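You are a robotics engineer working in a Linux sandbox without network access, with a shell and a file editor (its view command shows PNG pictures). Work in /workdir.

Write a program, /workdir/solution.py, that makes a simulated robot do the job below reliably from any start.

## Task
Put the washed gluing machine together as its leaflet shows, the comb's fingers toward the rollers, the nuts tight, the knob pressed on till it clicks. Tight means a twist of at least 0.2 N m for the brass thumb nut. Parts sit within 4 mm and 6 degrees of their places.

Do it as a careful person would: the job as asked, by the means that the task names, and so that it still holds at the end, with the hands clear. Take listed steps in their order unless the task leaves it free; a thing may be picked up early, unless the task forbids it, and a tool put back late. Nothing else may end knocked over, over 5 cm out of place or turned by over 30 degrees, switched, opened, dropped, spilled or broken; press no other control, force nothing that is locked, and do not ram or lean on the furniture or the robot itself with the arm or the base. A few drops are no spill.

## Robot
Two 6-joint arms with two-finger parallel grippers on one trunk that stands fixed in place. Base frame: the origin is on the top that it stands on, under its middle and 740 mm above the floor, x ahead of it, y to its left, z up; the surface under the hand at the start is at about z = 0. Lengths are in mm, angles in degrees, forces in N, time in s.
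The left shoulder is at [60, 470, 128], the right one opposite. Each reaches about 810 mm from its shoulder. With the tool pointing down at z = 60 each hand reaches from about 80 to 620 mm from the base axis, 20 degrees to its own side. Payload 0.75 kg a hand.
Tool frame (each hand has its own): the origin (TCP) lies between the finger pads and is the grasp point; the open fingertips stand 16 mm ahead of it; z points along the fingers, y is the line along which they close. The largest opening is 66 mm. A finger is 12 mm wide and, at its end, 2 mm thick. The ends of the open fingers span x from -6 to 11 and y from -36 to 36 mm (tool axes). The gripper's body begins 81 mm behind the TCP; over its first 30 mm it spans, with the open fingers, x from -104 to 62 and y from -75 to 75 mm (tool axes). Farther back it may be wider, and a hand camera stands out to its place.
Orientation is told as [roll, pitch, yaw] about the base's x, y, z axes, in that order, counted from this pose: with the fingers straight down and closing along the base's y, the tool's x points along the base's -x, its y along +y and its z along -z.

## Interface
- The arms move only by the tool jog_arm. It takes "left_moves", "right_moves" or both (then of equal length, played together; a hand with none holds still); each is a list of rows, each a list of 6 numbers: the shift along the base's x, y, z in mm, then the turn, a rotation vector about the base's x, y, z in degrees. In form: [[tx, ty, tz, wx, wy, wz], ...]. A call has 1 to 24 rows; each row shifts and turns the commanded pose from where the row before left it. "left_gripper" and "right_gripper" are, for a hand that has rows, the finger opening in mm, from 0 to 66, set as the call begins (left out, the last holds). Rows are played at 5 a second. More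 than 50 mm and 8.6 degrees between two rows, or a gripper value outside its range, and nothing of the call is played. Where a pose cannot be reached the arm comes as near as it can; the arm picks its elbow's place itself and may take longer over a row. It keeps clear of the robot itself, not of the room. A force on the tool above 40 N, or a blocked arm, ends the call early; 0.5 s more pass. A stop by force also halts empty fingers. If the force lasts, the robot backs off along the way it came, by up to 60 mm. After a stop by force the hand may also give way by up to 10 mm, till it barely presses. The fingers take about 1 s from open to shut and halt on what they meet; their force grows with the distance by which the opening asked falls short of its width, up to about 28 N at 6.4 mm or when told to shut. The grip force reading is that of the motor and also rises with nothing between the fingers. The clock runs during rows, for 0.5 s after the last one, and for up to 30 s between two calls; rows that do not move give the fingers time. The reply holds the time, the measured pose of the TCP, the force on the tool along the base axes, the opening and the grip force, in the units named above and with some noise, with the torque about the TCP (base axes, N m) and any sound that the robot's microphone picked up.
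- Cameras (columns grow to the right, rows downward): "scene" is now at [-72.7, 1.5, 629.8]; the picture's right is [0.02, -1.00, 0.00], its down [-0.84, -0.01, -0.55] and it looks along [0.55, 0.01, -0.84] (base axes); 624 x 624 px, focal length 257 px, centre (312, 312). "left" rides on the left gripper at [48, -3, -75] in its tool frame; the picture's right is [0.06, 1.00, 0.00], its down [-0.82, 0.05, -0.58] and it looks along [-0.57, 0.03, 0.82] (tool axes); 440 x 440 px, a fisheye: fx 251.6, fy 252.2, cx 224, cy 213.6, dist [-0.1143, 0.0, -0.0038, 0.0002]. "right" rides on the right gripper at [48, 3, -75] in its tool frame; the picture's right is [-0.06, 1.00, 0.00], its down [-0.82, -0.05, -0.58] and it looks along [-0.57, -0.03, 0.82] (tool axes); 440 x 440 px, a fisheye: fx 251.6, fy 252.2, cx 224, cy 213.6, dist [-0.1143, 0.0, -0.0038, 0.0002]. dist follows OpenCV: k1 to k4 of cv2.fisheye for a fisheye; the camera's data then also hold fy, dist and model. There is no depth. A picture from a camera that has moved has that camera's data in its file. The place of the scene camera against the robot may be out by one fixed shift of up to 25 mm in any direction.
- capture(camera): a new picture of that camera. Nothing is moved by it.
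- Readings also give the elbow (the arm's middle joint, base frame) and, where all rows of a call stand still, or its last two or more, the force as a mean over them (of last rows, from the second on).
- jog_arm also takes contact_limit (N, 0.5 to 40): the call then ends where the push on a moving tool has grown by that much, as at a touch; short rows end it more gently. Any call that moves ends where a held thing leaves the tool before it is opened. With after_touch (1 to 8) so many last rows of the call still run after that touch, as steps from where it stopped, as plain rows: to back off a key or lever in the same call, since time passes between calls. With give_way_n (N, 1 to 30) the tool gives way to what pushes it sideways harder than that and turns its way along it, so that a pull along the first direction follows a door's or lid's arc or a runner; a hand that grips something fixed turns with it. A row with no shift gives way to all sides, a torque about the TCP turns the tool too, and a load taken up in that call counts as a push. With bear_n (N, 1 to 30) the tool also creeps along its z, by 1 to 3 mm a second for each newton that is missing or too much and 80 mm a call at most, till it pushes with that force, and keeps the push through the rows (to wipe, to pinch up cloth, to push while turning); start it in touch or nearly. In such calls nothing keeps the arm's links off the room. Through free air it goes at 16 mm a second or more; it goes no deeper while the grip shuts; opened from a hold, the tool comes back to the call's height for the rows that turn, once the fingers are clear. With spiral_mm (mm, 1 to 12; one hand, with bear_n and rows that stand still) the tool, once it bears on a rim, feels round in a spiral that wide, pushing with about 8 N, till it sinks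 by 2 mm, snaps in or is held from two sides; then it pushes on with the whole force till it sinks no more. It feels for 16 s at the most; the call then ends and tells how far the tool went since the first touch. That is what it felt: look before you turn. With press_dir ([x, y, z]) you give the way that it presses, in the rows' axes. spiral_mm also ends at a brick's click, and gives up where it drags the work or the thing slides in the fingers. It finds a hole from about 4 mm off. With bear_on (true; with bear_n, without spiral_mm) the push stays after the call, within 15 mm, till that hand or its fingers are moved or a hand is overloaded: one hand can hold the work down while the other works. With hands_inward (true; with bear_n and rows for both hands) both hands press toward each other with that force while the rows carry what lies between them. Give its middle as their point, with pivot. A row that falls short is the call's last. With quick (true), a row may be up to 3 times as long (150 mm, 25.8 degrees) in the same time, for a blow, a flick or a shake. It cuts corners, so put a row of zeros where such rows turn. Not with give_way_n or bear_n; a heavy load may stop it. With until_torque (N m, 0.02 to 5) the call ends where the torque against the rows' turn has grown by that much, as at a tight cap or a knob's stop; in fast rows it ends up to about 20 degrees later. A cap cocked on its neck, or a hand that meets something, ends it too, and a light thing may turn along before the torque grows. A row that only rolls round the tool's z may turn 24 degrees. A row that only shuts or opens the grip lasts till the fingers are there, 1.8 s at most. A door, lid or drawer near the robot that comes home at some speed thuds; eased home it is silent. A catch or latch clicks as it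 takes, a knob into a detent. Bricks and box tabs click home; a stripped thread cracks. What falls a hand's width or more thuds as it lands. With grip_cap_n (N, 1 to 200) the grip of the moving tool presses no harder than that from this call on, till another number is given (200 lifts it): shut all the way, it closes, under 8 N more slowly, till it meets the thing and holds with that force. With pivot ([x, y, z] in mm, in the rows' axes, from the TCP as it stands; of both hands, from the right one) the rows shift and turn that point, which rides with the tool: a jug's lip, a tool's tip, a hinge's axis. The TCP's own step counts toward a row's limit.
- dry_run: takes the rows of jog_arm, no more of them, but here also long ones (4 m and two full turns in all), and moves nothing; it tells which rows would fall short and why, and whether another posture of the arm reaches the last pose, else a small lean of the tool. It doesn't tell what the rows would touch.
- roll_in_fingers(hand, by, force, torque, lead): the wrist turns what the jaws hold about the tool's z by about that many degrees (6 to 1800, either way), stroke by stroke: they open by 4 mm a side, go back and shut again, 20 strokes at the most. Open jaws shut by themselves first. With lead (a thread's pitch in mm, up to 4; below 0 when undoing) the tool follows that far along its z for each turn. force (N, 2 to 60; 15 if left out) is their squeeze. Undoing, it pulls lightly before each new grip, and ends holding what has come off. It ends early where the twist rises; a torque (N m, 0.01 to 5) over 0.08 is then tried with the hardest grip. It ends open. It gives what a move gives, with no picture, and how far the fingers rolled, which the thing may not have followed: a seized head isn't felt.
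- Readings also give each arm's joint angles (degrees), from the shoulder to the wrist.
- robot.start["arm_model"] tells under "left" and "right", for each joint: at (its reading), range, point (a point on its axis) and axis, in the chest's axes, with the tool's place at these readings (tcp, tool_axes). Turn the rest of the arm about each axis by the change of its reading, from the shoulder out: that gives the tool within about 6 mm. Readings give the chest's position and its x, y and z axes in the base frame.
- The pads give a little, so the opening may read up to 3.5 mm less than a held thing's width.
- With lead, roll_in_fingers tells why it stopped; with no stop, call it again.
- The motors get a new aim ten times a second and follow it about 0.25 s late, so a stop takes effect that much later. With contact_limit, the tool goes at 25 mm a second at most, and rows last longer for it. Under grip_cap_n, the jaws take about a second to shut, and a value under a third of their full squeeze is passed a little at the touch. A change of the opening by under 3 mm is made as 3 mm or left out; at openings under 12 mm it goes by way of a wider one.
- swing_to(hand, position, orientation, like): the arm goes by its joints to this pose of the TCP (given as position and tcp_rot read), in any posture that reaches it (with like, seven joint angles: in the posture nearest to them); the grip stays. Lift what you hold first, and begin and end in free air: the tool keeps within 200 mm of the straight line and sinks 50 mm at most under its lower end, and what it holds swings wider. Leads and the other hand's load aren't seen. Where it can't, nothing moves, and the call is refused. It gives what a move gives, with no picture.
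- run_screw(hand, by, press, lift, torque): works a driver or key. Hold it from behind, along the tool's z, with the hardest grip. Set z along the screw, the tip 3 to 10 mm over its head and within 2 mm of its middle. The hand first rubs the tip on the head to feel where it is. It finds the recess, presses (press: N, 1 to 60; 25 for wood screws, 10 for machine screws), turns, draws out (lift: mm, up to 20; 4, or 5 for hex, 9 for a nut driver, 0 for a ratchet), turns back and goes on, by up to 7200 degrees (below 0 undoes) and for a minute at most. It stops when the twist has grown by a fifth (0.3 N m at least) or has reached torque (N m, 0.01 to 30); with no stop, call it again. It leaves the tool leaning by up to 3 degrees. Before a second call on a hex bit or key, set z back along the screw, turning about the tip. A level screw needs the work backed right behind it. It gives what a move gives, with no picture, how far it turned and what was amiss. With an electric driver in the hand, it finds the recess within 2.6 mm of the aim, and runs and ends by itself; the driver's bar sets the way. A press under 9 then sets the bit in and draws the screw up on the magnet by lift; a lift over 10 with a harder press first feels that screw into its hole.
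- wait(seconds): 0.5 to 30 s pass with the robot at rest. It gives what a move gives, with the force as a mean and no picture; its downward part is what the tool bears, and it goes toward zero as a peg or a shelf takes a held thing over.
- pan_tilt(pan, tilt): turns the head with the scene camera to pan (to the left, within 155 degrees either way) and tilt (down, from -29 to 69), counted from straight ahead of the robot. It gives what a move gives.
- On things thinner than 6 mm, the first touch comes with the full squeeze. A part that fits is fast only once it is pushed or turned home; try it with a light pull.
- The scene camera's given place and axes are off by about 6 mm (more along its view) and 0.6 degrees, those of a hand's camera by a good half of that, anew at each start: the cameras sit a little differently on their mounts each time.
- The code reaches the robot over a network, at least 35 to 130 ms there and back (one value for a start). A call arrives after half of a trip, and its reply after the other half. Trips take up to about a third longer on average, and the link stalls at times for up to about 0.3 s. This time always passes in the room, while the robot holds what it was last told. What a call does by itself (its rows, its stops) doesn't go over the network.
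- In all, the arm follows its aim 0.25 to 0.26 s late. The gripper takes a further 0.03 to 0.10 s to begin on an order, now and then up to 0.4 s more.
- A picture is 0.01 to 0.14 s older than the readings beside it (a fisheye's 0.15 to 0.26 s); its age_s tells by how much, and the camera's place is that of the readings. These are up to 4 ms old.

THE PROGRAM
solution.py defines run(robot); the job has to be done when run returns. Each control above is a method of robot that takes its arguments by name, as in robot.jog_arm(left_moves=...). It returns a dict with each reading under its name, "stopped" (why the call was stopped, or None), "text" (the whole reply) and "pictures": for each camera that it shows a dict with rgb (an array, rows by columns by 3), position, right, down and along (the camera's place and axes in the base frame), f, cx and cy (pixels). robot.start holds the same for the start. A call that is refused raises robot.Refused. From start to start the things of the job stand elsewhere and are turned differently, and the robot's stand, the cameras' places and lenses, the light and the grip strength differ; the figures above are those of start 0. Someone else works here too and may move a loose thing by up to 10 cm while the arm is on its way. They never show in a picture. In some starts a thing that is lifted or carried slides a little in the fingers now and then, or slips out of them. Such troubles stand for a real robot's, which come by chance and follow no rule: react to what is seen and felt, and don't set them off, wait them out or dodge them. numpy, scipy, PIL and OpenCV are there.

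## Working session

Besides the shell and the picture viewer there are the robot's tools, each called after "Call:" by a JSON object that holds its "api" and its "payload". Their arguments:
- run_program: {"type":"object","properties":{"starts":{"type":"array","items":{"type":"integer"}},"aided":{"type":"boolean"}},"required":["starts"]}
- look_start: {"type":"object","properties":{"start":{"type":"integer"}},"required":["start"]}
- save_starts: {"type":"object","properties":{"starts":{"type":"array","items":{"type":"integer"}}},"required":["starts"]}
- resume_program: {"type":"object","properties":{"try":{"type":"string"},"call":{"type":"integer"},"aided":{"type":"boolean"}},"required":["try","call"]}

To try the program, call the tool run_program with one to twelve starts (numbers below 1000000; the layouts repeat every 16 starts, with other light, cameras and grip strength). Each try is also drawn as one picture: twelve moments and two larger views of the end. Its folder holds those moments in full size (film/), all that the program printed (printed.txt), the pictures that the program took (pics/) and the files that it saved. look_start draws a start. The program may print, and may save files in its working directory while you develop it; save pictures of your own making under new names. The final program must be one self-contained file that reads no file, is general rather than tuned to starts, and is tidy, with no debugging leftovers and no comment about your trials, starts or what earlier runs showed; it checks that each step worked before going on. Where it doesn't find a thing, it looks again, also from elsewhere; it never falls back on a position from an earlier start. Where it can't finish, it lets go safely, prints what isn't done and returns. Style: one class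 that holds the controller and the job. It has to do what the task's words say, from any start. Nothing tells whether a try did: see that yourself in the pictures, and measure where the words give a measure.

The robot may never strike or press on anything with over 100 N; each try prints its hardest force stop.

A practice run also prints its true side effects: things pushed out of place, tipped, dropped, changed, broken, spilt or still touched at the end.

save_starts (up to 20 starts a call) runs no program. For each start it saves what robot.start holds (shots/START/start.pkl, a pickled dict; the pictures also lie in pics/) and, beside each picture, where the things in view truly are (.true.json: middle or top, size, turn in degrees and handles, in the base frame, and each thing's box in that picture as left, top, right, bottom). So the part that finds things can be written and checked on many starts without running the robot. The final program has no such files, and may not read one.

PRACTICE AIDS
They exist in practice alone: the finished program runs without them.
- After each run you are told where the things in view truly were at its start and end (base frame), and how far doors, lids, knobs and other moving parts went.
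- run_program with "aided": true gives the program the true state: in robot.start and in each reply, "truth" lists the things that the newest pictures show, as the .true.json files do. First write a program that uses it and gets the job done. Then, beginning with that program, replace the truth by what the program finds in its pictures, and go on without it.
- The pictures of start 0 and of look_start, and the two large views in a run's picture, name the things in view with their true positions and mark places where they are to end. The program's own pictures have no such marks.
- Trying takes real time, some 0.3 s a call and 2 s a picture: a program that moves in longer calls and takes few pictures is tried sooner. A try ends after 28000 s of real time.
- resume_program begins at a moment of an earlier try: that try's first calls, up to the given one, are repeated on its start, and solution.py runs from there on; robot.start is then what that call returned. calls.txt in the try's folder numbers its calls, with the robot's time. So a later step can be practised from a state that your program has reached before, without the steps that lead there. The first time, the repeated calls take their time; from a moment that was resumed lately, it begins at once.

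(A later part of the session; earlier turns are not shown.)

```bash
cd /workdir && cat src/60_handle.py dev/harness.py dev/e_job.py dev/e_end.py
```

```text
    # ------------------------------------------------------------------ taking and leaving parts

    def refit(self, view, kind, place):
        """The exact pose of a loose part that should be here."""
        fit = fit_edges(view, kind.shape, place, rest_doubt(kind, place, 3, 4), self.standing())
        self.note('refit', fit.score, between(place, fit.pose))
        if fit.score < 0.4:
            raise self.Setback(f"the {kind.name} does not lie where it was seen")
        return nearest(kind, fit.pose, place)

    def take(self, part, plan):
        """Pick a part up as planned, after close looks at where it lies now."""
        kind, grasp, width = part.kind, plan.hold.grasp, plan.hold.width
        arm = next(arm for arm in self.arms if arm.hand == plan.hand)
        self.focus, arm.width = part.pose[:3, 3], width
        self.travel(arm, backed(plan.pick, 50), min(width + 12, 66))
        view, place = self.look(arm), plan.pick @ grasp
        fits = [fit for fit in self.scan(view, place[:3, 3], 70) if fit.kind is kind]
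        self.note('scan', [(round(f.quality, 2), between(place, nearest(kind, f.pose, place))) for f in fits])
        places = [nearest(kind, fit.pose @ pose(yaw=yaw), place) for fit in fits for yaw in (0, 180 * (kind is KNOB))]
        place = self.refit(view, kind, next((other for other in places if gap_between(kind, place, other) < 16), place))
        goal = place @ inverse(grasp)
        self.glide(arm, backed(goal, 20))
        for _ in range(3):
            self.line_up(arm, backed(goal, 16), TIP, -goal[:3, 2], 0.9)
            place = self.refit(self.look(arm), kind, place)
            goal = place @ inverse(grasp)
            if norm(np.cross(carry(goal, TIP) - carry(self.tool(arm), TIP), goal[:3, 2])) < 1.4:
                break
        for least in (0, 1.5):
            depth = between(self.tool(arm), goal)[:3] @ goal[:3, 2]
            if depth > least:
                self.shift(arm, depth * goal[:3, 2])
        found = inverse(self.tool(arm)) @ place
        self.note('miss', between(found, grasp))
        self.fingers(arm, 0)
        self.note('gap', self.gap(arm))
        if not width - 4.5 < self.gap(arm) < width + 2:
            raise self.Setback(f"the fingers did not close on the {kind.name}")
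        self.loose = [other for other in self.loose if other.kind is not kind
                      or norm(other.pose[:3, 3] - place[:3, 3]) > 20]
        arm.held, arm.origin = kind, place
        arm.grasp = pose(found[0, 3] - grasp[0, 3], 0, found[2, 3] - grasp[2, 3]) @ grasp
        self.shift(arm, 60 * Z, 8)
        self.watch(arm)
        return arm

    def watch(self, arm):
        """Look, and find how the part sits in the fingers."""
        view = self.look(arm)
        guess = view.tool @ arm.grasp
        pinch = view.tool[:3, :3] @ (TIP - arm.grasp[:3, 3])
        doubt = spread((2, 0.8, 2, 1 if arm.width > 10 else 4, 4, 1), view.tool[:3, :3])
        lever = np.eye(6)
        lever[:3, 3:] = np.radians(np.cross(AXES, pinch))
        fit = fit_edges(view, arm.held.shape, guess, lever @ doubt @ lever.T, self.standing())
        grasp = nearest(arm.held, inverse(view.tool) @ fit.pose, arm.grasp)
        self.note('hold %.2f %d' % (fit.score, fit.length), between(arm.grasp, grasp), 'frame %.2f %d' % (view.fit.score, view.fit.length))
        arm.grasp = grasp
        return view

    def carried(self, arm):
        return self.tool(arm) @ arm.grasp

    def let_go(self, arm):
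        """Open the fingers a little and draw them off upward."""
        self.fingers(arm, arm.width + (16 if arm.width == 26 else 6))
        arm.held = None
        self.shift(arm, 45 * Z, 8)

    def set_down(self, arm, place):
        """Leave the part on the table, to be taken anew."""
        kind = arm.held
        self.travel(arm, lifted(place, 45) @ inverse(arm.grasp))
        self.watch(arm)
        self.glide(arm, lifted(place, 12) @ inverse(arm.grasp))
        self.shift(arm, Z * (place[2, 3] - self.carried(arm)[2, 3] - 3), 3)
        self.note('set', between(place, self.carried(arm)))
        place = rigid(place[:3, :3], np.r_[self.carried(arm)[:2, 3], place[2, 3]])
        self.let_go(arm)
        self.loose.append(Record(kind=kind, pose=place, quality=1.1, shown=1, scale=1))
        self.scan(self.look(arm), place[:3, 3], 70)

    def fetch(self, step):
        """Get the part for a step into a hand in a hold that suits its seat.  Gives the arm and the seat."""
        kind = step.kind
        for _ in range(5):
            if kind is KNOB:
                self.find_bore()
            seat = self.machine() @ step.seat
            goal = make_site(kind, moved(seat, np.r_[step.room * step.back, 0, 0, 0]), 5, self.terrain(), step.lean,
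                             (np.array((step.gate + 10, step.hover)) - step.room) * step.back[2])
            starts = [(part, make_site(kind, part.pose, 12, self.terrain(part))) for part in self.loose if part.kind is kind]
            plan = Record(cost=np.inf)
            for planner, enough in ((plan_move, DETOUR + 10), (plan_route, np.inf)):
                for candidate, start in starts:
                    option = planner(start, goal)
                    if option.cost < plan.cost:
                        plan, part = option, candidate
                if plan.cost < enough:
                    break
            else:
                raise self.Setback(f"no {kind.name} is seen within reach")
            self.note('PLAN', kind.name, plan.hand, plan.cost, plan.end is goal, part.pose[:3, 3], 'tool z', plan.pick[:3, 2], 'x', plan.pick[:3, 0])
            arm = self.take(part, plan)
            if plan.end is goal:
                return arm, nearest(kind, step.seat, inverse(self.machine()) @ plan.place)
            self.set_down(arm, plan.place)
        raise self.Setback(f"the {kind.name} cannot be got into a good hold")

    # ------------------------------------------------------------------ fitting parts

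    def shortfall(self, arm, step, seat):
        """By how much the part's highest corner stands off its place."""
        place = inverse(self.machine()) @ self.carried(arm)
        cloud = step.kind.cloud
        return ((carry(place, cloud) - carry(nearest(step.kind, seat, place), cloud)) @ step.back).max()

    def over(self, arm, step, seat, height, offset=np.zeros(3)):
        """The tool's pose with the part this far short of its seat."""
        return self.machine() @ moved(seat, np.r_[height * step.back + offset, 0, 0, 0]) @ inverse(arm.grasp)

    def peck(self, arm, step, seat, offset, first):
        """Line the part up just short of its gates and try it.  Gives whether it passed, and the way back."""
        cloud = step.kind.cloud @ seat[:3, :3].T
        foot = carry(arm.grasp, (cloud @ step.back).min() * step.back @ seat[:3, :3])
        self.line_up(arm, self.over(arm, step, seat, step.gate + 4.5, offset), foot, step.back, first=first)
        way = np.zeros(3)
        for gate in step.gates:
            goal = self.over(arm, step, seat, max(gate - 8, -3))
            stroke = (carry(goal, foot) - carry(self.tool(arm), foot)) @ step.back * step.back
            self.shift(arm, stroke, 3.5)
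            way -= stroke
            for rubbed in (False, True):
                self.watch(arm)
                self.note('PECK', rubbed, offset, between(self.machine() @ seat, self.carried(arm)), 'short', self.shortfall(arm, step, seat) - gate, self.reading[arm.hand + '_contact_force'])
                if self.shortfall(arm, step, seat) < max(gate - 4, step.slack + 1):
                    break
                if rubbed or not step.rub:
                    return False, way
                self.rub(arm)
        return True, way

    def rub(self, arm):
        """Work the hand to and fro, so that a part that has caught on an edge slides off it."""
        out = unit((self.tool(arm)[:3, 3] - SHOULDERS[arm.hand]) * (1, 1, 0))
        self.trace(arm, np.outer((3, 6, 7, 4, 1, -2, -5, -7, -7, -4, -1, 2, 5, 6, 3, 0), out)
                   + np.outer((2, 4, 5, 5, 5, 4, 2, 0, -2, -4, -5, -5, -4, -2, 0, 0), np.cross(Z, out)))

    def insert(self, arm, step, seat):
        """Get the part past its gates, by trying it at spots round where it is seen to go."""
        self.travel(arm, self.over(arm, step, seat, step.hover))
        self.watch(arm)
        self.glide(arm, self.over(arm, step, seat, step.gate + 9))
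        self.watch(arm)
        way = None
        for k in range(14):
            turn = math.radians(137.5 * k + 90)
            offset = 0.55 * math.sqrt(max(k - 1, 0)) * np.array((math.cos(turn), math.sin(turn))) @ AXES[across(abs(step.back).argmax())]
            passed, way = self.peck(arm, step, seat, offset, way)
            if passed:
                return
        raise self.Setback(f"the {step.kind.name} does not go in")

    def lower(self, arm, step, seat):
        """Bring the part home from its gate."""
        for attempt in range(3):
            short = self.shortfall(arm, step, seat) - step.drop
            if short < step.slack + attempt:
                return
            self.shift(arm, -step.back * (short + (0 if step.drop else 2)), 6)
            self.watch(arm)
            self.note('LOW', between(self.machine() @ seat, self.carried(arm)), 'short', self.shortfall(arm, step, seat), self.reading[arm.hand + '_contact_force'])
        raise self.Setback(f"the {step.kind.name} does not go home")

    def wrist_twist(self, arm):
        """The torque that the last joint works against, clockwise from above."""
        return -forward(arm.hand, self.motors(arm))[:3, 2] @ self.reading[arm.hand + "_moment"]

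    def regrip(self, arm, seat):
        """Let go of a nut, turn the wrist back above it, and take it anew, well clear of the cap bar."""
        self.fingers(arm, 42)
        self.shift(arm, 18 * Z, 8)
        self.roll(arm, -STROKE)
        self.look(arm)
        upright = (pose(yaw=heading_of(self.tool(arm))) @ DOWN)[:3, :3]
        goal = rigid(upright, (self.machine() @ seat)[:3, 3] + 0.5 * Z - upright @ NUT_PAD)
        self.line_up(arm, lifted(goal, 8), NUT_PAD, Z, 1)
        self.shift(arm, Z * (goal[2, 3] - self.tool(arm)[2, 3]))
        self.fingers(arm, 0)
        if not arm.width - 4.5 < self.gap(arm) < arm.width + 2:
            raise self.Setback("the nut is not on its stud")

    def tighten(self, arm, seat):
        """Run a nut down in quick strokes until it resists, then draw it up slowly, measuring the twist."""
        arm.held, idle = None, []
        for _ in range(16):
            self.roll(arm, STROKE, until_torque=0.15, halts=("torque", "left the tool"))
            twists = [self.wrist_twist(arm)]
            if not self.reading["stopped"]:
                idle += twists
            elif idle:
                while arm.aim[5] < STROKE + 8 and len(twists) < 15 and np.mean(twists[-3:]) < np.median(idle) + 1.6 * TIGHT:
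                    self.roll(arm, arm.aim[5] + 5, halts=("left the tool",))
                    twists.append(self.wrist_twist(arm))
                self.note('TWIST', len(idle), np.median(idle), np.array(twists))
                if len(twists) > 3 and np.convolve(twists, np.ones(3) / 3).max() > np.median(idle) + 1.15 * TIGHT:
                    return
            self.regrip(arm, seat)
        raise self.Setback("the nut does not come tight")

    def find_bore(self):
        """Look at an end of the knob, whose outline doesn't tell which of them has the bore."""
        for part in [part for part in self.loose if part.kind is KNOB]:
            for arm, side in itertools.product(self.by_distance(part.pose[:3, 3]), SIDES):
                view = self.look_at(arm, part.pose[:3, 3], 150, heading_of(part.pose) + 90 * side, -20)
                fits = [fit for fit in self.scan(view, part.pose[:3, 3], 70) if fit.kind is KNOB] if view else []
                if view and not fits:
                    raise self.Setback("the knob does not lie where it was seen")
                if fits and (end := bored_end(view, fits[0].pose)):
                    fits[0].pose = fits[0].pose @ pose(yaw=90 - 90 * end)
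                    self.loose = [other for other in self.loose if other.kind is not KNOB] + fits[:1]
                    self.note('BORE', end, fits[0].pose[:3, 1])
                    return
        raise self.Setback("the knob's bore is not seen")

    def feel_on(self, arm, step, seat):
        """Set the knob against the shaft's end and feel round for the bore."""
        self.travel(arm, self.over(arm, step, seat, step.hover))
        self.watch(arm)
        self.glide(arm, self.over(arm, step, seat, step.gate + 9))
        for k in range(5):
            self.watch(arm)
            offset = spin(1, 90 * k) @ Z * 1.5 * (k > 0)
            self.line_up(arm, self.over(arm, step, seat, step.gate + 3, offset), carry(arm.grasp, 14 * Y), step.back)
            self.play(arm, [arm.aim] * 3, halts=("stopped",), bear_n=12, spiral_mm=4, press_dir=(-step.back).tolist())
            self.anchor(arm)
            text = self.reading["text"]
            self.watch(arm)
            miss = between(self.machine() @ seat, self.carried(arm))[:3]
            self.note('FEEL', miss, text[text.find('the right tool went'):][:200])
            if miss @ step.back < step.gate - 5 and norm(np.cross(miss, step.back)) < 4:
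                return
            self.shift(arm, step.back * (step.gate + 12 - miss @ step.back))
        raise self.Setback("the knob does not go on the shaft")

    def press_home(self, step):
        """Push on the knob's face with the shut fingertips, harder and harder until it clicks."""
        corner, face = np.array((8.7, 0, TIP[2])), (self.machine() @ step.seat)[:3, 3] + 14 * step.back
        site = Record(terrain=self.terrain(), heights=(0, 0), twist=200)
        options = [(stance_cost(arm.hand, tool, 0, site) - 1.1 * lean_cost(tool), arm, tool) for arm in self.arms
                   for lean in (30, 40, 50, 60) for rotation in [(pose(roll=lean, yaw=0) @ pose(yaw=-90) @ DOWN)[:3, :3]]
                   for tool in [rigid(rotation, face + 14 * step.back - rotation @ corner)]]
        cost, arm, tool = min(options, key=lambda option: option[0])
        if cost == np.inf:
            raise self.Setback("there is no room to press the knob")
        self.note('PRESS', arm.hand, tool[:3, 2], [round(o[0], 1) for o in options])
        self.travel(arm, moved(tool, np.r_[15 * step.back, 0, 0, 0]), 20)
        self.look(arm)
        self.fingers(arm, 0)
        self.line_up(arm, tool, corner, step.back, 1)
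        self.shift(arm, -17 * step.back, 4)
        touch = arm.aim
        for force in (8, 14, 19, 24, 28, 32):
            aim = touch + giving(arm.hand, self.motors(arm), corner, -force * step.back)
            self.play(arm, list(np.linspace(arm.aim, aim, 5)[1:]) + [aim] * 2)
            self.note('push', force, self.reading[arm.hand + '_contact_force'], carry(self.tool(arm), corner) - face, self.clicks)
            if self.clicks:
                break
        self.play(arm, list(np.linspace(arm.aim, touch, 8)[1:]))
        self.shift(arm, 30 * step.back, 8)
        self.fingers(arm, 50)
        self.look(arm)

    def check(self, arm, step, seat):
        """See that the part sits in its place."""
        place = self.machine() @ seat
        view = self.look(arm)
        if max(step.kind.plan) > 100:
            view = self.look_at(arm, place[:3, 3], 210, 0, -15) or view
        place = self.machine() @ seat
        fit = fit_edges(view, step.kind.shape, place, spread((1, 2, 3, 2, 2, 1)), self.standing())
        self.note('CHECK', fit.score, fit.length, between(place, fit.pose))

    def fit(self, step):
        arm, seat = self.fetch(step)
        self.clicks = 0
        if step.kind is KNOB:
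            self.feel_on(arm, step, seat)
        else:
            self.insert(arm, step, seat)
            self.tighten(arm, seat) if step.kind is NUT else self.lower(arm, step, seat)
        if step.nudge.any():
            self.shift(arm, step.nudge)
        self.let_go(arm)
        self.check(arm, step, seat)
        self.fitted.append(step)
        if step.kind is KNOB and not self.clicks:
            self.press_home(step)

    def missing(self):
        return [kind for kind in KINDS if sum(part.kind is kind for part in self.loose + self.fitted) < kind.count]

    def search(self):
        """Look for what is missing: where the work was, round that place, then all over the table."""
        for k in range(7):
            point = self.focus + spin(2, 120 * k + 30 * k) @ X * (110 * (k > 0))
            for arm in self.by_distance(point):
                view = self.look_at(arm, point * (1, 1, 0), 260, 40 * (k % 3 - 1) * (k > 0))
                if view:
                    self.scan(view, point, 160)
                    break
            if not self.missing():
                return
        self.survey(240, 60, self.missing())

    def recover(self):
        """After a setback: get the hands free and look again round where the work was."""
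        for arm in self.arms:
            if not arm.parked:
                if arm.held:
                    self.shift(arm, Z * max(165 - carry(self.carried(arm), arm.held.cloud)[:, 2].min(), 0), 10)
                    self.set_down(arm, arm.origin)
                else:
                    self.fingers(arm, min(arm.width + 12, 66))
                    self.shift(arm, 30 * Z, 8)
        self.search()

    def do(self, step):
        for attempt in range(6):
            try:
                if attempt:
                    self.recover()
                return self.fit(step)
            except self.Setback as setback:
                self.say("Setback:", setback)
        raise RuntimeError('gave up')

# ======================= dev harness =======================
import pickle, time, os, sys, re
np.set_printoptions(precision=2,suppress=True,linewidth=170,floatmode='fixed')
cv2.setNumThreads(0)
def guarded(robot,body):
    import traceback
    a=Dev(robot)
    try: body(a)
    except Exception as e:
        a.say('EXC',repr(e)[:300],[f'{f.name}:{f.lineno}' for f in traceback.extract_tb(e.__traceback__)][2:])
    finally: a.save()
class Dev(Assembler):
    def __init__(s,robot):
        s.log=[]; s.tag=''; s.t0=time.process_time()
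        class R:
            start=robot.start; n=0
            def __getattr__(r,name):
                f=getattr(robot,name)
                def g(**kw):
                    out=f(**kw); r.n+=1
                    if name=='capture': s.last=out; s.pic=out['pictures'][kw['camera']]
                    return out
                return g
        r=R()
        if 'left_position' not in r.start or 'left' not in r.start.get('pictures',{}) or 'scene' not in r.start['pictures']:
            r.start=dict(robot.wait(seconds=0.5)); r.start['pictures']={h:robot.capture(camera=h)['pictures'][h] for h in ('left','right')}; r.n=3
        super().__init__(r)
    def say(s,*a): print(f'[{s.robot.n} {s.reading["time_s"]:.0f}s cpu{time.process_time()-s.t0:.0f}]',*a,flush=True)
    def look(s,arm,*a,**k):
        v=super().look(arm,*a,**k)
        with open('pics.pkl','ab') as f: pickle.dump(s.pic,f)
        s.log.append(dict(pose=v.pose,free=np.packbits(v.free),hand=arm.hand,tool=v.tool,gap=s.gap(arm),motors=v.motors,machine=s.machine(),tag=s.tag,n=s.robot.n,
            things=[(t.kind.name,t.pose.copy()) for t in s.loose],fitted=[(t.kind.name,t.seat) for t in s.fitted],held=(arm.held.name,arm.grasp.copy()) if arm.held else None,fit=(v.fit.score,v.fit.length)))
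        if s.verbose: s.say('look',len(s.log)-1,arm.hand,'frame %.2f %d'%(v.fit.score,v.fit.length),'trim',arm.trim)
        return v
    verbose=False
    def scan(s,v,c,r,*a):
        F=super().scan(v,c,r,*a); s.log[-1].update(centre=c,radius=r,found=[(f.kind.name,f.pose.copy(),f.quality) for f in F]); return F
    def census(s): return ' '.join('%s%s(%.0f,%.0f,%.1f)'%(t.kind.name[:3],'v' if t.pose[2,2]<-.5 else '',*t.pose[:2,3],t.quality) for t in sorted(s.loose,key=lambda t:t.kind.name))
    def count(s): return ' '.join('%s:%d'%(k.name[:4],n) for k in KINDS for n in [sum(t.kind is k for t in s.loose)] if n!=k.count) or 'complete'
    def save(s): pickle.dump(dict(log=s.log,errors=s.errors,doubt=s.doubt,bare=np.packbits(s.bare),pale=np.packbits(s.pale),seen=np.packbits(s.seen),clutter=np.packbits(s.clutter),loose=[(t.kind.name,t.pose,t.quality,t.scale,t.shown) for t in s.loose],mounts=[getattr(a,'mount',None) for a in s.arms]),open('log.pkl','wb'))
    quiet=False
    def note(s,*a):
        with open('notes.txt','a') as f: print(f'[{s.robot.n} {s.reading["time_s"]:.0f}s L{len(s.log)-1}]',*[round(float(x),2) if isinstance(x,(float,np.floating)) else x for x in a],file=f)
    STATE=('errors','doubt','loose','fitted','seen','bare','pale','clutter','arms')
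    def dump(s,path):
        class P(pickle.Pickler):
            def persistent_id(p,o): return o.name if any(o is k for k in KINDS) else next((i for i,t in enumerate(STEPS) if t is o),None)
        for t in s.loose: t.mask=None
        d={k:getattr(s,k) for k in s.STATE}
        for k in ('seen','bare','pale','clutter'): d[k]=np.packbits(d[k])
        with open(path,'wb') as f: P(f).dump(d)
    def restore(s,path,arms=False):
        class U(pickle.Unpickler):
            def persistent_load(p,n): return STEPS[n] if isinstance(n,int) else next(k for k in KINDS if k.name==n)
        d=U(open(path,'rb')).load()
        for k in ('seen','bare','pale','clutter'): d[k]=np.unpackbits(d[k])[:MAP_SIZE[0]*MAP_SIZE[1]].reshape(MAP_SIZE)>0
        for new,old in zip(s.arms,d.pop('arms')):
            for k in (old.__dict__ if arms else ('mount','mat','given')): setattr(new,k,getattr(old,k))
        s.__dict__.update(d); s.walls=wall_distance(s.pale&~s.bare|~s.seen,s.bare,s.machine())
    def prepare(s):
        S=os.getcwd().split('start')[-1]; path=f'/workdir/cache/{S}.pkl'
        if os.path.exists(path): s.restore(path)
        else:
            s.get_bearings(); s.survey(); s.dump(path)
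    def watch(s,arm,*a):
        v=super().watch(arm,*a); s.log[-1]['grasp']=arm.grasp; return v
def body(a):
    a.prepare(); a.say(a.count())
    for k,step in enumerate(STEPS[:13]):
        a.tag=step.kind.name; a.note('=====',k,step.kind.name)
        a.do(step); a.dump(f'ck{k+1}.pkl'); a.note('DONE',k+1,'call',a.robot.n)
    a.say('done')
def run(robot): guarded(robot,body)
def body(a):
    S=os.getcwd().split('start')[-1]
    a.restore(f'/workdir/runs/022_start{S}/ck13.pkl',arms=True); a.fitted=list(STEPS[:13])
    for arm in a.arms: arm.width=18
    for k,step in list(enumerate(STEPS))[13:]:
        a.tag=step.kind.name; a.note('=====',k,step.kind.name)
        a.do(step); a.dump(f'ck{k+1}.pkl'); a.note('DONE',k+1,'call',a.robot.n)
    a.robot.capture(camera='scene'); a.say('done')
def run(robot): guarded(robot,body)
```

```bash
cd /workdir && cat src/30_vision.py src/35_detect.py src/40_table.py
```

```text
# ---------------------------------------------------------------------------------- pictures

MARGIN = 48  # the widest search in a picture, in pixels
BLANK, BURNT, MAT, YELLOW, WOOD, RED, BLACK, DIM, PALE = range(9)  # the tints that pixels are sorted by
EVIDENCE = {"yellow": np.float32((0, 0.1, -1, 1, -0.2, -1, -0.3, -0.3, -0.1)),  # of each tint for a colour
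            "pale": np.float32((0, 0.5, -1, -0.5, -0.7, -1, -0.5, 0.3, 1)),
            "mirror": np.float32((0, 0.9, -0.6, -0.5, -0.5, -1, -0.2, 0.3, 1)),
            "shaft": np.float32((0, 1, -1.5, -0.5, -1, -1, 1, 2, 2)),
            "blade": np.float32((0, 0.5, -2, 5, 0.5, -1, 0, 0, 0)),
            "black": np.float32((0, 0, -1, -1, -0.7, -0.7, 1, 0.7, -0.2))}


def make_view(picture, fingers=None, mat=None):
    """A picture with its lens, its camera's pose as given, and the maps that are read from it."""
    rgb = np.asarray(picture["rgb"], np.float32)
    u, _, v = np.linalg.svd(np.array([picture[k] for k in ("right", "down", "along")], float).T)
    view = Record(pose=rigid(u @ v, picture["position"]), bend=picture.get("dist"), rgb=rgb,
                  focal=np.array((picture["f"], picture.get("fy", picture["f"]))),
                  centre=np.array((picture["cx"], picture["cy"])) - 0.5,
                  image=cv2.GaussianBlur(16 * np.sqrt(rgb + 6), (0, 0), 0.6))
    view.free = np.zeros(rgb.shape[:2], bool)
    view.free[3:-3, 3:-3] = True
    if view.bend is not None:
        rows, columns = np.indices(view.free.shape)
        view.free &= np.hypot(columns - view.centre[0], rows - view.centre[1]) < 231
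    if fingers:
        view.free &= ~finger_mask(view, *fingers)
    paint(view, mat)
    return view


def paint(view, mat=None):
    """Sort the pixels by their colour beside that of the green mat, and map the edges by direction.

    The mat is the greenest thing in sight, or the one that is like the mat of an earlier view.
    """
    rgb = cv2.GaussianBlur(view.rgb, (0, 0), 0.7) + 12
    logs = np.log(rgb)
    lit = view.free & (rgb[..., 1] > 65) & (rgb.max(2) < 260)
    hues = cv2.blur(logs[..., ::2] - logs[..., 1:2], (5, 5))
    if mat is None:
        alike = lit & (hues[..., 0] < np.percentile(hues[lit, 0], 4) + 0.07)
    else:
        alike = lit & (norm(hues - (mat[::2] - mat[1])) < 0.08)
    view.mat = np.median(logs[alike], 0) if mat is None or alike.sum() > 4000 else mat
    logs -= view.mat
    warm, cool = logs[..., 0] - logs[..., 1], logs[..., 2] - logs[..., 1]
    view.tints = np.select(
        (~view.free,
         (cool < -0.14) & (cool < -0.72 * warm),
         (warm > 0.29) & (cool < -0.2 * warm),
         warm > 0.33,
         logs[..., 1] < -0.85,
         warm + np.maximum(cool, 0) < 0.11,
         rgb.max(2) > 260,
         logs[..., 1] < -0.55),
        (BLANK, YELLOW, WOOD, RED, BLACK, MAT, BURNT, DIM), PALE)
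    soft = cv2.GaussianBlur(view.image, (0, 0), 0.8)
    right, down = (cv2.Sobel(soft, cv2.CV_32F, *order, scale=1 / 8) for order in ((1, 0), (0, 1)))
    steps = np.array([norm(right * math.cos(t) + down * math.sin(t)) for t in np.arange(8) * np.pi / 8])
    steps = np.maximum(steps - np.roll(steps, 4, 0), 0)
    view.edges = steps / (steps + 6)


def pixels(view, points):
    """Where points in camera axes show."""
    if view.bend is None:
        return points[..., :2] / np.maximum(points[..., 2:], 1) * view.focal + view.centre
    radius = norm(points[..., :2]) + 1e-9
    angle = np.minimum(np.arctan2(radius, points[..., 2]), 1.45)
    bent = angle * np.polyval((*view.bend[::-1], 1), angle * angle)
    return points[..., :2] * (bent / radius)[..., None] * view.focal + view.centre


def project(view, points):
    return pixels(view, carry(inverse(view.pose), points))


def rays(view, places):
    """Unit directions, in camera axes, in which pixels look."""
    flat = (np.asarray(places, float) - view.centre) / view.focal
    bent = norm(flat) + 1e-9
    angle = np.arctan(bent)
    for _ in range(0 if view.bend is None else 12):
        angle = np.minimum(bent / np.polyval((*view.bend[::-1], 1), angle * angle), 1.45)
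    return np.concatenate((flat * (np.sin(angle) / bent)[..., None], np.cos(angle)[..., None]), -1)


def on_level(view, places, height):
    """World points at this height that the pixels show."""
    ray = rays(view, places) @ view.pose[:3, :3].T
    return view.pose[:3, 3] + ray * (height - view.pose[2, 3]) / np.minimum(ray[..., 2:], -0.05)


def sample(mask, places):
    """A picture-sized map at these pixels; zero outside the picture."""
    spots = np.rint(places).astype(int)
    within = ((spots >= 0) & (spots < mask.shape[::-1])).all(-1)
    return mask[spots[..., 1] * within, spots[..., 0] * within] * within


def fill(size, polygons, grow=0):
    mask = np.zeros(size, np.uint8)
    for polygon in polygons:
        cv2.fillConvexPoly(mask, cv2.convexHull(np.rint(polygon * 8).astype(np.int32)), 1, shift=3)
    return cv2.dilate(mask, disc(grow)) > 0


def disc(radius):
    return cv2.getStructuringElement(cv2.MORPH_ELLIPSE, (2 * radius + 1, 2 * radius + 1))


def silhouette(view, shape, place, grow=0):
    seen = inverse(view.pose) @ place
    return fill(view.free.shape, [pixels(view, carry(seen, piece)) for piece in shape.pieces], grow)


def finger_mask(view, mount, gap):
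    levels = (TIP[2], 5, -10, -25, -36, -44, -52, -62, -81)
    pieces = [np.vstack((finger_section(a, gap), finger_section(b, gap))) * (1, side, 1)
              for side in SIDES for a, b in zip(levels, levels[1:])]
    pieces += [np.array(list(itertools.product((-30, 10), (y, y + 20), (-81, -90))))
               for y in range(-80, 80, 20)]
    return fill(view.free.shape, [pixels(view, carry(inverse(mount), p)) for p in pieces], 2)


def edge_peaks(view, points, tangents, reach):
    """Search across model edges (camera axes) for steps in colour.

    Gives the steps' offsets in pixels and their signed sizes, how each offset changes when its
    point moves, and the edge's pixels per mm.
    """
    places = pixels(view, points)
    slopes = np.stack([pixels(view, points + 0.05 * axis) - places for axis in AXES], 2) / 0.05
    along = np.einsum("nij,nj->ni", slopes, tangents)
    scale = norm(along) + 1e-9
    along /= scale[:, None]
    normal = np.c_[-along[:, 1], along[:, 0]]
    offsets = np.arange(-reach - 1, reach + 1.01, 0.5)
    spots = places[:, None] + offsets[:, None] * normal[:, None]
    profile = sum(cv2.remap(view.image, (spots + k * along[:, None]).astype(np.float32), None,
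                            cv2.INTER_CUBIC, borderMode=cv2.BORDER_REPLICATE) for k in (-1, 0, 1)) / 3
    change = profile[:, 2:] - profile[:, :-2]
    size = norm(change)
    before, here, after = size[:, :-2], size[:, 1:-1], size[:, 2:]
    peak = (here > before) & (here >= after)
    found = offsets[2:-2] + 0.25 * (before - after) / np.minimum(before - 2 * here + after, -1e-6)
    return (found * peak, here * peak * np.sign(change.sum(2))[:, 1:-1],
            np.einsum("ni,nij->nj", normal, slopes), scale)


def solve_edges(found, strength, slopes, weight, stiffness, offset, reach):
    """The small pose change that lays edges on nearby steps, and what the steps tell about it."""
    step = np.zeros(6)
    for width in np.geomspace(0.6 * reach, max(0.2 * reach, 0.6), 6):
        share = strength * np.exp(-0.5 * ((found - (slopes @ step)[:, None]) / width) ** 2)
        total = share.sum(1)
        trust = weight * total / (total + 0.15) / max(width, 1) ** 2
        information = slopes.T @ (slopes * trust[:, None])
        pull = slopes.T @ (trust * (share * found).sum(1) / (total + 1e-9))
        step = np.linalg.solve(information + stiffness, pull - stiffness @ offset)
    hits = (strength * np.exp(-0.5 * ((found - (slopes @ step)[:, None]) / 0.8) ** 2)).max(1)
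    return step, information, hits


def in_sight(view, shape, place, others=()):
    """World points and tangents of those edges of a shape that the picture should show."""
    eye = carry(inverse(place), view.pose[:3, 3])
    points, tangents = outline(shape, eye)
    keep = sample(view.free, project(view, carry(place, points)))
    keep &= norm(np.cross(tangents, unit(points - eye))) > 0.25
    keep[keep] = ~hidden(shape, eye, points[keep])
    points, tangents = carry(place, points[keep]), tangents[keep] @ place[:3, :3].T
    for other, where in others:
        back = inverse(where)
        keep = ~hidden(other, carry(back, view.pose[:3, 3]), carry(back, points), 0)
        points, tangents = points[keep], tangents[keep]
    return points, tangents


def fit_edges(view, shape, guess, doubt, others=(), reaches=(6, 4, 2.5), start=None):
    """Refine a shape's world pose, given with this covariance, on the edges in the picture."""
    fit = Record(pose=guess if start is None else start, score=0, length=0)
    stiffness, turn = np.linalg.inv(doubt), view.pose[:3, :3]
    for reach in reaches:
        points, tangents = in_sight(view, shape, fit.pose, others)
        if len(points) < 8:
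            return Record(pose=guess, score=0, length=0)
        found, size, slopes, scale = edge_peaks(
            view, carry(inverse(view.pose), points), tangents @ turn, reach)
        slopes = slopes @ turn.T
        slopes = np.c_[slopes, np.radians(np.cross(points - fit.pose[:3, 3], slopes))]
        weight = np.minimum(scale * shape.step / 2.5, 1)
        step, fit.information, hits = solve_edges(
            found, size ** 2 / (size ** 2 + 64), slopes, weight / 2, stiffness,
            between(guess, fit.pose), reach)
        fit.pose, fit.length = moved(fit.pose, step), weight.sum()
        fit.score = hits @ weight / fit.length
    return fit


def fit_fingers(view, mount, gap):
    """The camera's true pose in the tool, from the outline of the open, empty fingers."""
    corners = ((8.67, 0, 15.2), (-0.96, 0, 15.2), (-20.4, 5.4, -38), (8.67, 2.1, 15.2), (16.9, 20.2, -26))
    a, b, c, d, e = np.array(corners) + (0, gap / 2, 0)
    points, tangents = map(np.vstack, zip(line(a, b, 1.2), line(b, c, 2), line(e, d, 1.6)))
    points = np.vstack((points, points * (1, -1, 1)))
    tangents = np.vstack((tangents, tangents * (-1, 1, -1)))
    stiffness, tool = np.linalg.inv(spread((5, 5, 5, 0.1, 0.1, 0.1))), inverse(mount)
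    for reach in (24, 14, 8, 4, 2.5):
        seen = carry(tool, points)
        found, size, slopes, _ = edge_peaks(view, seen, tangents @ tool[:3, :3].T, reach)
        size = np.maximum(size, 0)
        step, _, hits = solve_edges(
            found, size ** 2 / (size ** 2 + 225), np.c_[slopes, np.radians(np.cross(seen, slopes))],
            1, stiffness, between(np.eye(4), tool @ mount), reach)
        tool = twist(step) @ tool
    return inverse(tool), hits.mean()


def blobs(mask, least):
    """The connected patches of a mask that have at least so many pixels, largest first."""
    _, labels, stats, _ = cv2.connectedComponentsWithStats(mask.astype(np.uint8))
    areas = stats[1:, cv2.CC_STAT_AREA]
    return [labels == k + 1 for k in np.argsort(-areas) if areas[k] >= least]


def middle(mask):
    return np.argwhere(mask).mean(0)[::-1]


def edge_match(view, shape, place, radius, others=()):
    """How well a shape's edges lie on the picture's, for each shift of up to so many pixels."""
    points, tangents = in_sight(view, shape, place, others)
    places = project(view, points)
    along = project(view, points + 0.1 * tangents) - places
    direction = np.rint(np.arctan2(along[:, 0], -along[:, 1]) * 8 / np.pi).astype(int) % 8
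    if getattr(view, "padded", None) is None:
        view.padded = np.pad((view.edges - 0.25) * view.free, ((0, 0), (MARGIN, MARGIN), (MARGIN, MARGIN)))
    windows = np.lib.stride_tricks.sliding_window_view(view.padded, (2 * radius + 1,) * 2, (1, 2))
    columns, rows = np.rint(places).astype(int).T + MARGIN - radius
    weight = np.float32(np.minimum(norm(along) * 10 * shape.step, 2.5))
    return np.tensordot(weight, windows[direction, rows, columns], 1)


def best_shift(scores):
    row, column = np.unravel_index(scores.argmax(), scores.shape)
    return np.array((column, row)) - len(scores) // 2, scores[row, column]


def shifted(view, place, shift, level=False):
    """A pose moved so that it shows these pixels further on: round the camera, or on its level."""
    spot = project(view, place[:3, 3])
    if level:
        return rigid(place[:3, :3], on_level(view, spot + shift, place[2, 3]))
    turn = np.degrees(np.cross(rays(view, spot), rays(view, spot + shift)))
    return view.pose @ twist(np.r_[0, 0, 0, turn]) @ inverse(view.pose) @ place


def find_frame(view, guess, doubt):
    """The frame's pose in this view when it is only roughly known."""
    starts = []
    for yaw, height in itertools.product(range(-9, 10, 3), (0, -12, 12)):
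        start = lifted(guess @ pose(yaw=yaw), height)
        shift, score = best_shift(edge_match(view, FRAME, start, 45))
        starts.append((score, shifted(view, start, shift)))
    starts.sort(key=lambda pair: -pair[0])
    return max((fit_edges(view, FRAME, guess, doubt, (), (9, 6, 4, 2.5), start) for _, start in starts[:6]),
               key=lambda fit: fit.score)


# ---------------------------------------------------------------------------------- finding parts

def seeds(view, kind, centre, radius):
    """Places and headings where, seen from above, a patch has the colour and the size of a kind."""
    def box(image, size):
        return cv2.boxFilter(image, -1, tuple(int(side / cell) | 1 for side in size[::-1]),
                             normalize=False, borderType=cv2.BORDER_CONSTANT)

    cell, plan = 2, np.array(kind.plan)
    half = int((radius + plan.max() / 2) / cell) + 8
    rows, columns = (np.indices((2 * half + 1,) * 2) - half) * cell
    points = np.stack((rows + centre[0], columns + centre[1], 0 * rows + kind.rests[0][2, 3]), -1)
    top = sample(EVIDENCE[kind.coats[0][0]][view.rest], project(view, points))
    best, heading = np.full(top.shape, -1.), np.zeros(top.shape)
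    near, far = np.maximum(plan, 24) + 12, np.maximum(plan, 24) + 24
    inner, gap, outer = (box(np.ones((201, 201)), size)[100, 100] for size in (plan, near, far))
    for yaw in np.arange(0, 180, max(45 * plan.min() / plan.max(), 2)):
        turn = cv2.getRotationMatrix2D((half, half), -yaw, 1)
        turned = cv2.warpAffine(top, turn, top.shape)
        alike = np.maximum(turned, 0)
        score = box(turned, plan) / inner - (box(alike, far) - box(alike, near)) / (outer - gap)
        score = cv2.warpAffine(score, turn, top.shape, flags=cv2.INTER_LINEAR | cv2.WARP_INVERSE_MAP)
        heading[score > best] = yaw
        best = np.maximum(best, score)
    best[np.hypot(rows, columns) > radius] = -1
    found = []
    while best.max() > 0.2 and len(found) < kind.count + 3:
        peak = np.unravel_index(best.argmax(), best.shape)
        found.append((points[peak], heading[peak]))
        offsets = (points - points[peak]) @ spin(2, heading[peak])
        best[(np.abs(offsets[..., :2]) < 0.3 * plan + 16).all(-1)] = -1
    return found


def tint_match(view, kind, place, radius):
    """How much a part's silhouette covers of its colours, for each shift of up to so many pixels."""
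    seen, total = inverse(view.pose) @ place, 0
    for colour, pieces in kind.coats:
        pieces = [pixels(view, carry(seen, piece)) for piece in pieces]
        low, high = np.vstack(pieces).min(0).astype(int) - 1, np.vstack(pieces).max(0).astype(int) + 2
        mask = fill((high - low)[::-1], [piece - low for piece in pieces])
        tints = cv2.warpAffine(view.rest, np.c_[np.eye(2), radius - low], high - low + 2 * radius,
                               flags=cv2.INTER_NEAREST)
        total += cv2.matchTemplate(EVIDENCE[colour][tints], np.float32(mask), cv2.TM_CCORR)
    return total


def rest_doubt(kind, place, shift=4, turn=6):
    height, roll, pitch = kind.play
    return spread((shift, shift, height, roll, pitch, turn), spin(2, heading_of(place)))


def heading_of(place):
    x, y = place[:2, 1] if abs(place[2, 1]) < 0.7 else place[:2, 0]
    return math.degrees(math.atan2(-x, y))


def judge(view, kind, fit):
    """Rate a fitted part: its merit against rivals for the same pixels, and its quality by itself."""
    fit.kind, fit.mask = kind, silhouette(view, kind.shape, fit.pose)
    scale = view.focal[0] / norm(fit.pose[:3, 3] - view.pose[:3, 3])
    near, far = (cv2.dilate(np.uint8(fit.mask), disc(int(k + k * scale))) > 0 for k in (2, 4))
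    inner, ring = (EVIDENCE[kind.coats[0][0]][view.tints[mask & view.open]] for mask in (fit.mask, far & ~near))
    fit.shown = len(inner) / max(fit.mask.sum(), 1) * np.mean(sample(view.open | view.covered, project(view, carry(fit.pose, kind.cloud))))
    total = tint_match(view, kind, fit.pose, 0).item()
    fit.merit = (fit.score - 0.3) * fit.length + total / (4 + 4 * scale)
    fit.merit *= np.clip(1.25 + carry(fit.pose, kind.cloud)[:, 2].min() / 20, 0.5, 1)
    fit.inner, fit.ring = total / (len(inner) + 1), np.maximum(ring, 0).sum() / (len(ring) + 1)
    fit.quality = fit.score + min(fit.inner, 0.9) - fit.ring
    fit.scale = scale
    return fit


def match(view, kind, point, yaw, others):
    """The best fit of a kind of part near a seed."""
    radius = min(int(view.focal[0] / norm(point - view.pose[:3, 3]) * (5 + max(kind.plan) / 9)) + 2, MARGIN)
    swings = (0,) if kind.axis == 2 else range(0, 180, 15) if max(kind.plan) < 50 else (-3, 0, 3)
    ends = (0,) if any(turn[2, 2] > 0.99 and turn[0, 0] < -0.99 for turn in kind.turns) else (0, 180)
    fits = []
    for rest, end in itertools.product(kind.rests, ends):
        starts = []
        for swing in swings:
            start = pose(*point[:2], yaw=yaw + swing + end) @ rest
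            shift, score = best_shift(edge_match(view, kind.shape, start, radius, others)
                                      + tint_match(view, kind, start, radius) / 4)
            starts.append((score, shifted(view, start, shift, level=True)))
        for _, start in sorted(starts, key=lambda pair: -pair[0])[:1 + (len(starts) > 3)]:
            fit = fit_edges(view, kind.shape, start, rest_doubt(kind, start), others, (6, 4, 3, 2.5) if max(kind.plan) > 100 else (4, 3, 2.5))
            fits.append(judge(view, kind, fit))
    return max(fits, key=lambda fit: fit.merit)


def find_parts(view, kinds, centre, radius, others):
    """The parts of these kinds that a view shows round a place, apart from the things named."""
    view.covered = np.any([silhouette(view, shape, place, 2) for shape, place in others], 0)
    view.open = view.free & ~view.covered
    view.rest = np.uint8(view.tints * view.open)
    fits = []
    for kind in kinds:
        fits += [match(view, kind, *seed, others) for seed in seeds(view, kind, centre, radius)]
    taken, found = np.zeros_like(view.free), []
    for fit in sorted(fits, key=lambda fit: -fit.merit):
        if fit.quality > 1 and fit.shown > 0.5 and (taken & fit.mask).sum() < 0.4 * fit.mask.sum():
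            taken |= fit.mask
            found.append(fit)
    return found


def bored_end(view, place):
    """Which end (1 or -1) of a knob's outline has the bore, by the face in view; None if neither shows."""
    eye = carry(inverse(place), view.pose[:3, 3])
    if abs(eye[1]) - 14 < 0.2 * norm(eye):
        return None
    end = np.sign(eye[1])
    hub, rim = (np.median(sample(view.rgb.sum(2) + 10, project(view, carry(place, np.vstack(
        [circle((1, 0, 0, 0, 0, radius), 14 * end, 16)[0] for radius in radii]))))) for radii in ((1, 2.5, 4), (9, 12, 15)))
    return end if hub < 0.8 * rim else -end

# ---------------------------------------------------------------------------------- the table

MAP_CORNER, MAP_SIZE = np.array((-320, -900)), (1150, 1750)  # maps have one cell per mm
PARKED = {"left": pose(350, 440, 280) @ DOWN, "right": pose(340, -400, 280) @ DOWN}


def cells(points):
    """Map pixels (column, row) under world points."""
    return (points[..., :2] - MAP_CORNER)[..., ::-1]


def below(heights, points):
    rows, columns = np.clip(points[..., :2] - MAP_CORNER + 0.5, 0, np.subtract(MAP_SIZE, 1)).astype(int).T
    return heights[rows, columns].T


def stamp(heights, shape, place):
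    """Raise a height map to the top of a shape."""
    for piece in shape.pieces:
        points = carry(place, piece)
        low = np.maximum(cells(points).min(0).astype(int) - 1, 0)
        high = cells(points).max(0).astype(int) + 3
        patch = heights[low[1]:high[1], low[0]:high[0]]
        if patch.size:
            mask = fill(patch.shape, [cells(points) - low])
            patch[mask] = np.maximum(patch[mask], points[:, 2].max())


def wall_distance(unknown, bare, machine):
    """Map of the distance to what is tall: the leaflet, the walls, the mast and all that lies unseen."""
    own = np.zeros(MAP_SIZE, np.uint8)
    for foot, radius in [(shoulder, 135) for shoulder in SHOULDERS.values()] + [(np.zeros(2), 70), (machine[:3, 3], 170)]:
        cv2.circle(own, cells(foot).astype(int), radius, 1, -1)
    own[:-MAP_CORNER[0] + 40, -MAP_CORNER[1] - 520:-MAP_CORNER[1] + 520] = 1
    unknown = cv2.morphologyEx(np.uint8(unknown), cv2.MORPH_CLOSE, np.ones((61, 61)))
    unknown[bare | (own > 0)] = 0
    unknown = cv2.morphologyEx(unknown, cv2.MORPH_OPEN, np.ones((41, 41)))
    labels = cv2.connectedComponents(unknown)[1]
    tall = np.uint8(np.isin(labels, np.r_[labels[-1], labels[:, 0], labels[:, -1]]) & (unknown > 0))
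    cv2.line(tall, cells(np.zeros(2)).astype(int), cells(np.array((-90, 0))).astype(int), 1, 50)
    return sum(sign * cv2.distanceTransform(mask, cv2.DIST_L2, 5) for sign, mask in ((1, 1 - tall), (-1, tall)))


def on_table(points, walls):
    """Whether a part with these points can be one of ours: off the walls and off the robot's feet."""
    middle = points.mean(0)[:2]
    return bool(below(walls, middle) > 12 and middle[0] > -30 and norm(middle) > 55
                and all(norm(middle - foot[:2]) > 115 for foot in SHOULDERS.values()))


def room(hand, q, points, heights, walls):
    """How far an arm, and these points of its tool, keep from the heights, the walls and its foot."""
    elbow, wrist, tool = limbs(hand, q)
    corner = SHOULDERS[hand] + 300 * (spin(2, q[0]) @ spin(1, q[1] - 11.3))[:, 2]
    points = carry(tool, points)
    return min((points[:, 2] - below(heights, points)).min(), below(walls, points).min() - 10,
               below(walls, np.vstack((corner, np.linspace(elbow, wrist, 5)))).min() - 32,
               norm(points[:, :2] - SHOULDERS[hand][:2]).min() - 85)
```

```bash
cd /workdir && cat dev/lib.py dev/v.py dev/n.sh dev/t_plan2.py; ls runs | tail -30; df -h /workdir | tail -1; ls runs/034_start19; tail -20 runs/034_start19/printed.txt
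```

```text
"""dev: load the sources as one module namespace"""
import glob, sys, pickle, types
def source(): return ''.join(open(f).read() for f in sorted(glob.glob('/workdir/src/[0-9]*.py')))
open('/workdir/dev/core.py','w').write(source())
sys.path.insert(0,'/workdir/dev')
from core import *
from mont import mont
np.set_printoptions(precision=2,suppress=True,linewidth=170,floatmode='fixed')
def show(view,items=(),sc=2,gamma=0.75,mask=None,others=()):
    rgb=view.rgb.copy()
    if mask is not None: rgb[~mask]=rgb[~mask]*0.6+np.array([0,0,70])
    im=cv2.resize((255*(rgb/255.)**gamma).clip(0,255).astype(np.uint8),None,fx=sc,fy=sc,interpolation=cv2.INTER_CUBIC)
    items=list(items)
    for k,(sh,T) in enumerate(items):
        P,_=in_sight(view,sh,T,items[:k]+items[k+1:]+list(others))
        for u,v in ((project(view,P)+.5)*sc-.5).round().astype(int):
            if 0<=v<im.shape[0]-1 and 0<=u<im.shape[1]-1: im[v:v+1+(sc>2.4),u:u+1+(sc>2.4)]=[(0,255,255),(0,0,255),(255,0,255),(255,0,0)][k%4]
    return im
def read_pose(r,h): 
    return pose(*r[h+'_position'],*r[h+'_tcp_rot'])@DOWN
def load(run):
    D=pickle.load(open(f'/workdir/runs/{run}/log.pkl','rb'))
    if D['log'] and 'pic' not in D['log'][0]:
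        f=open(f'/workdir/runs/{run}/pics.pkl','rb')
        for l in D['log']: l['pic']=pickle.load(f)
    return D
def view_of(l):
    v=make_view(l['pic']); v.pose=l['pose']; v.free=np.unpackbits(l['free'])[:v.free.size].reshape(v.free.shape)>0; v.tool=l['tool']; paint(v); return v
PAL=np.array([(0,0,160),(0,200,255),(0,130,0),(255,220,0),(170,110,50),(255,0,0),(0,0,0),(100,100,130),(240,240,240)],np.uint8)
KIND={k.name:k for k in KINDS}
"""v.py run 'idx list' [scale cols crop]: looks with overlays"""
from lib import *
run=sys.argv[1]; D=load(run); idx=eval(sys.argv[2]); sc=float(sys.argv[3]) if len(sys.argv)>3 else 1.5; cols=int(sys.argv[4]) if len(sys.argv)>4 else 3
crop=eval(sys.argv[5]) if len(sys.argv)>5 else (0,330,0,440); plain=len(sys.argv)>6
ims=[]
for i in idx:
    l=D['log'][i]; v=view_of(l); items=[]
    if l['held']: items.append((KIND[l['held'][0]].shape,l['tool']@l.get('grasp',l['held'][1])))
    items+=[(FRAME,l['machine'])]+[(KIND[n].shape,l['machine']@T) for n,T in l.get('fitted',[])]
    items+=[(KIND[n].shape,T) for n,T,q in l.get('found',[])]
    im=show(v,[] if plain else items,sc); r0,r1,c0,c1=[int(c*sc) for c in crop]; ims.append(im[r0:r1,c0:c1])
mont(ims,cols,'/tmp/a.png',[f"{i} {D['log'][i]['tag']}" for i in idx])
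#!/bin/bash
# n.sh run pattern [maxlines]: filtered notes
for d in /workdir/runs/$1*; do echo "== $(basename $d)"; grep -E "$2" $d/notes.txt | sed -E 's/^\[([0-9]+) [0-9]+s (L[-0-9]+)\]/\1 \2/; s/([0-9]\.[0-9])[0-9]/\1/g; s/ +/ /g; s/\[ /[/g; s/-0\.0/0/g; s/np.float64//g' | ${4:-head} -n ${3:-100} | cut -c1-150; done
from lib import *
exec(open('/workdir/dev/harness.py').read())
import pickle
for S in sys.argv[1:]:
    a=Dev.__new__(Dev); a.arms=[Record(),Record()]; a.restore(f'/workdir/cache/{S}.pkl'); print(S,a.machine()[:2,3],a.count())
    for step in STEPS:
        t0=time.time(); kind=step.kind; seat=a.machine()@step.seat
        goal=make_site(kind, lifted(seat,step.room), 5, a.terrain(), step.lean,np.array((step.gate + 10, step.hover)) * step.back[2] - step.room)
        starts=[(p,make_site(kind,p.pose,12,a.terrain(p))) for p in a.loose if p.kind is kind]
        opts=[(plan_move(s,goal),p) for p,s in starts]; pl,p=min(opts,key=lambda o:o[0].cost)
        if pl.cost>DETOUR+10: opts=[(plan_route(s,goal),p) for p,s in starts]; pl,p=min(opts,key=lambda o:o[0].cost)
        print(' ',kind.name[:6],p.pose[:3,3].round(),'%.1f'%pl.cost,*((pl.hand,'direct' if pl.end is goal else pl.place[:2,3].round(),pl.pick[:3,2].round(1),(pl.place@inverse(pl.hold.grasp))[:3,2].round(1)) if pl.cost<np.inf else ()),'%.1fs'%(time.time()-t0))
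        a.loose=[q for q in a.loose if q is not p]; a.fitted.append(step)
017_start19
017_start22
018_start19
018_start22
018_start23
018_start28
019_start19
019_start22
019_start28
020_start19
020_start22
020_start28
021_start19
021_start22
021_start28
022_start19
022_start22
022_start28
023_start19
024_start19
025_start19
026_start19
027_start19
028_start19
029_start19
030_start19
031_start19
032_start19
033_start19
034_start19
/dev/vda        252G  3.5G   78G   5% /
calls.txt
ck14.pkl
ck15.pkl
ck16.pkl
ck17.pkl
film
film.png
log.pkl
notes.txt
pics
pics.pkl
printed.txt
solution.py
[108 1005s cpu10] Setback: the right arm stopped: stopped in row 1 (right hand): the force on the tool passed its limit at 40 N (the readings are from after the stop); the commanded pose is now the measured one
[248 1244s cpu24] Setback: the right arm stopped: stopped in row 1 (right hand): the force on the tool passed its limit at 40 N (the readings are from after the stop); the commanded pose is now the measured one
[477 1610s cpu68] Setback: no knob is seen within reach
[485 1657s cpu99] Setback: no knob is seen within reach
[493 1705s cpu132] Setback: no knob is seen within reach
[501 1753s cpu164] Setback: no knob is seen within reach
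[509 1800s cpu196] Setback: no knob is seen within reach
[517 1848s cpu229] Setback: no knob is seen within reach
[517 1848s cpu229] EXC RuntimeError('gave up') ['do:1654']
```

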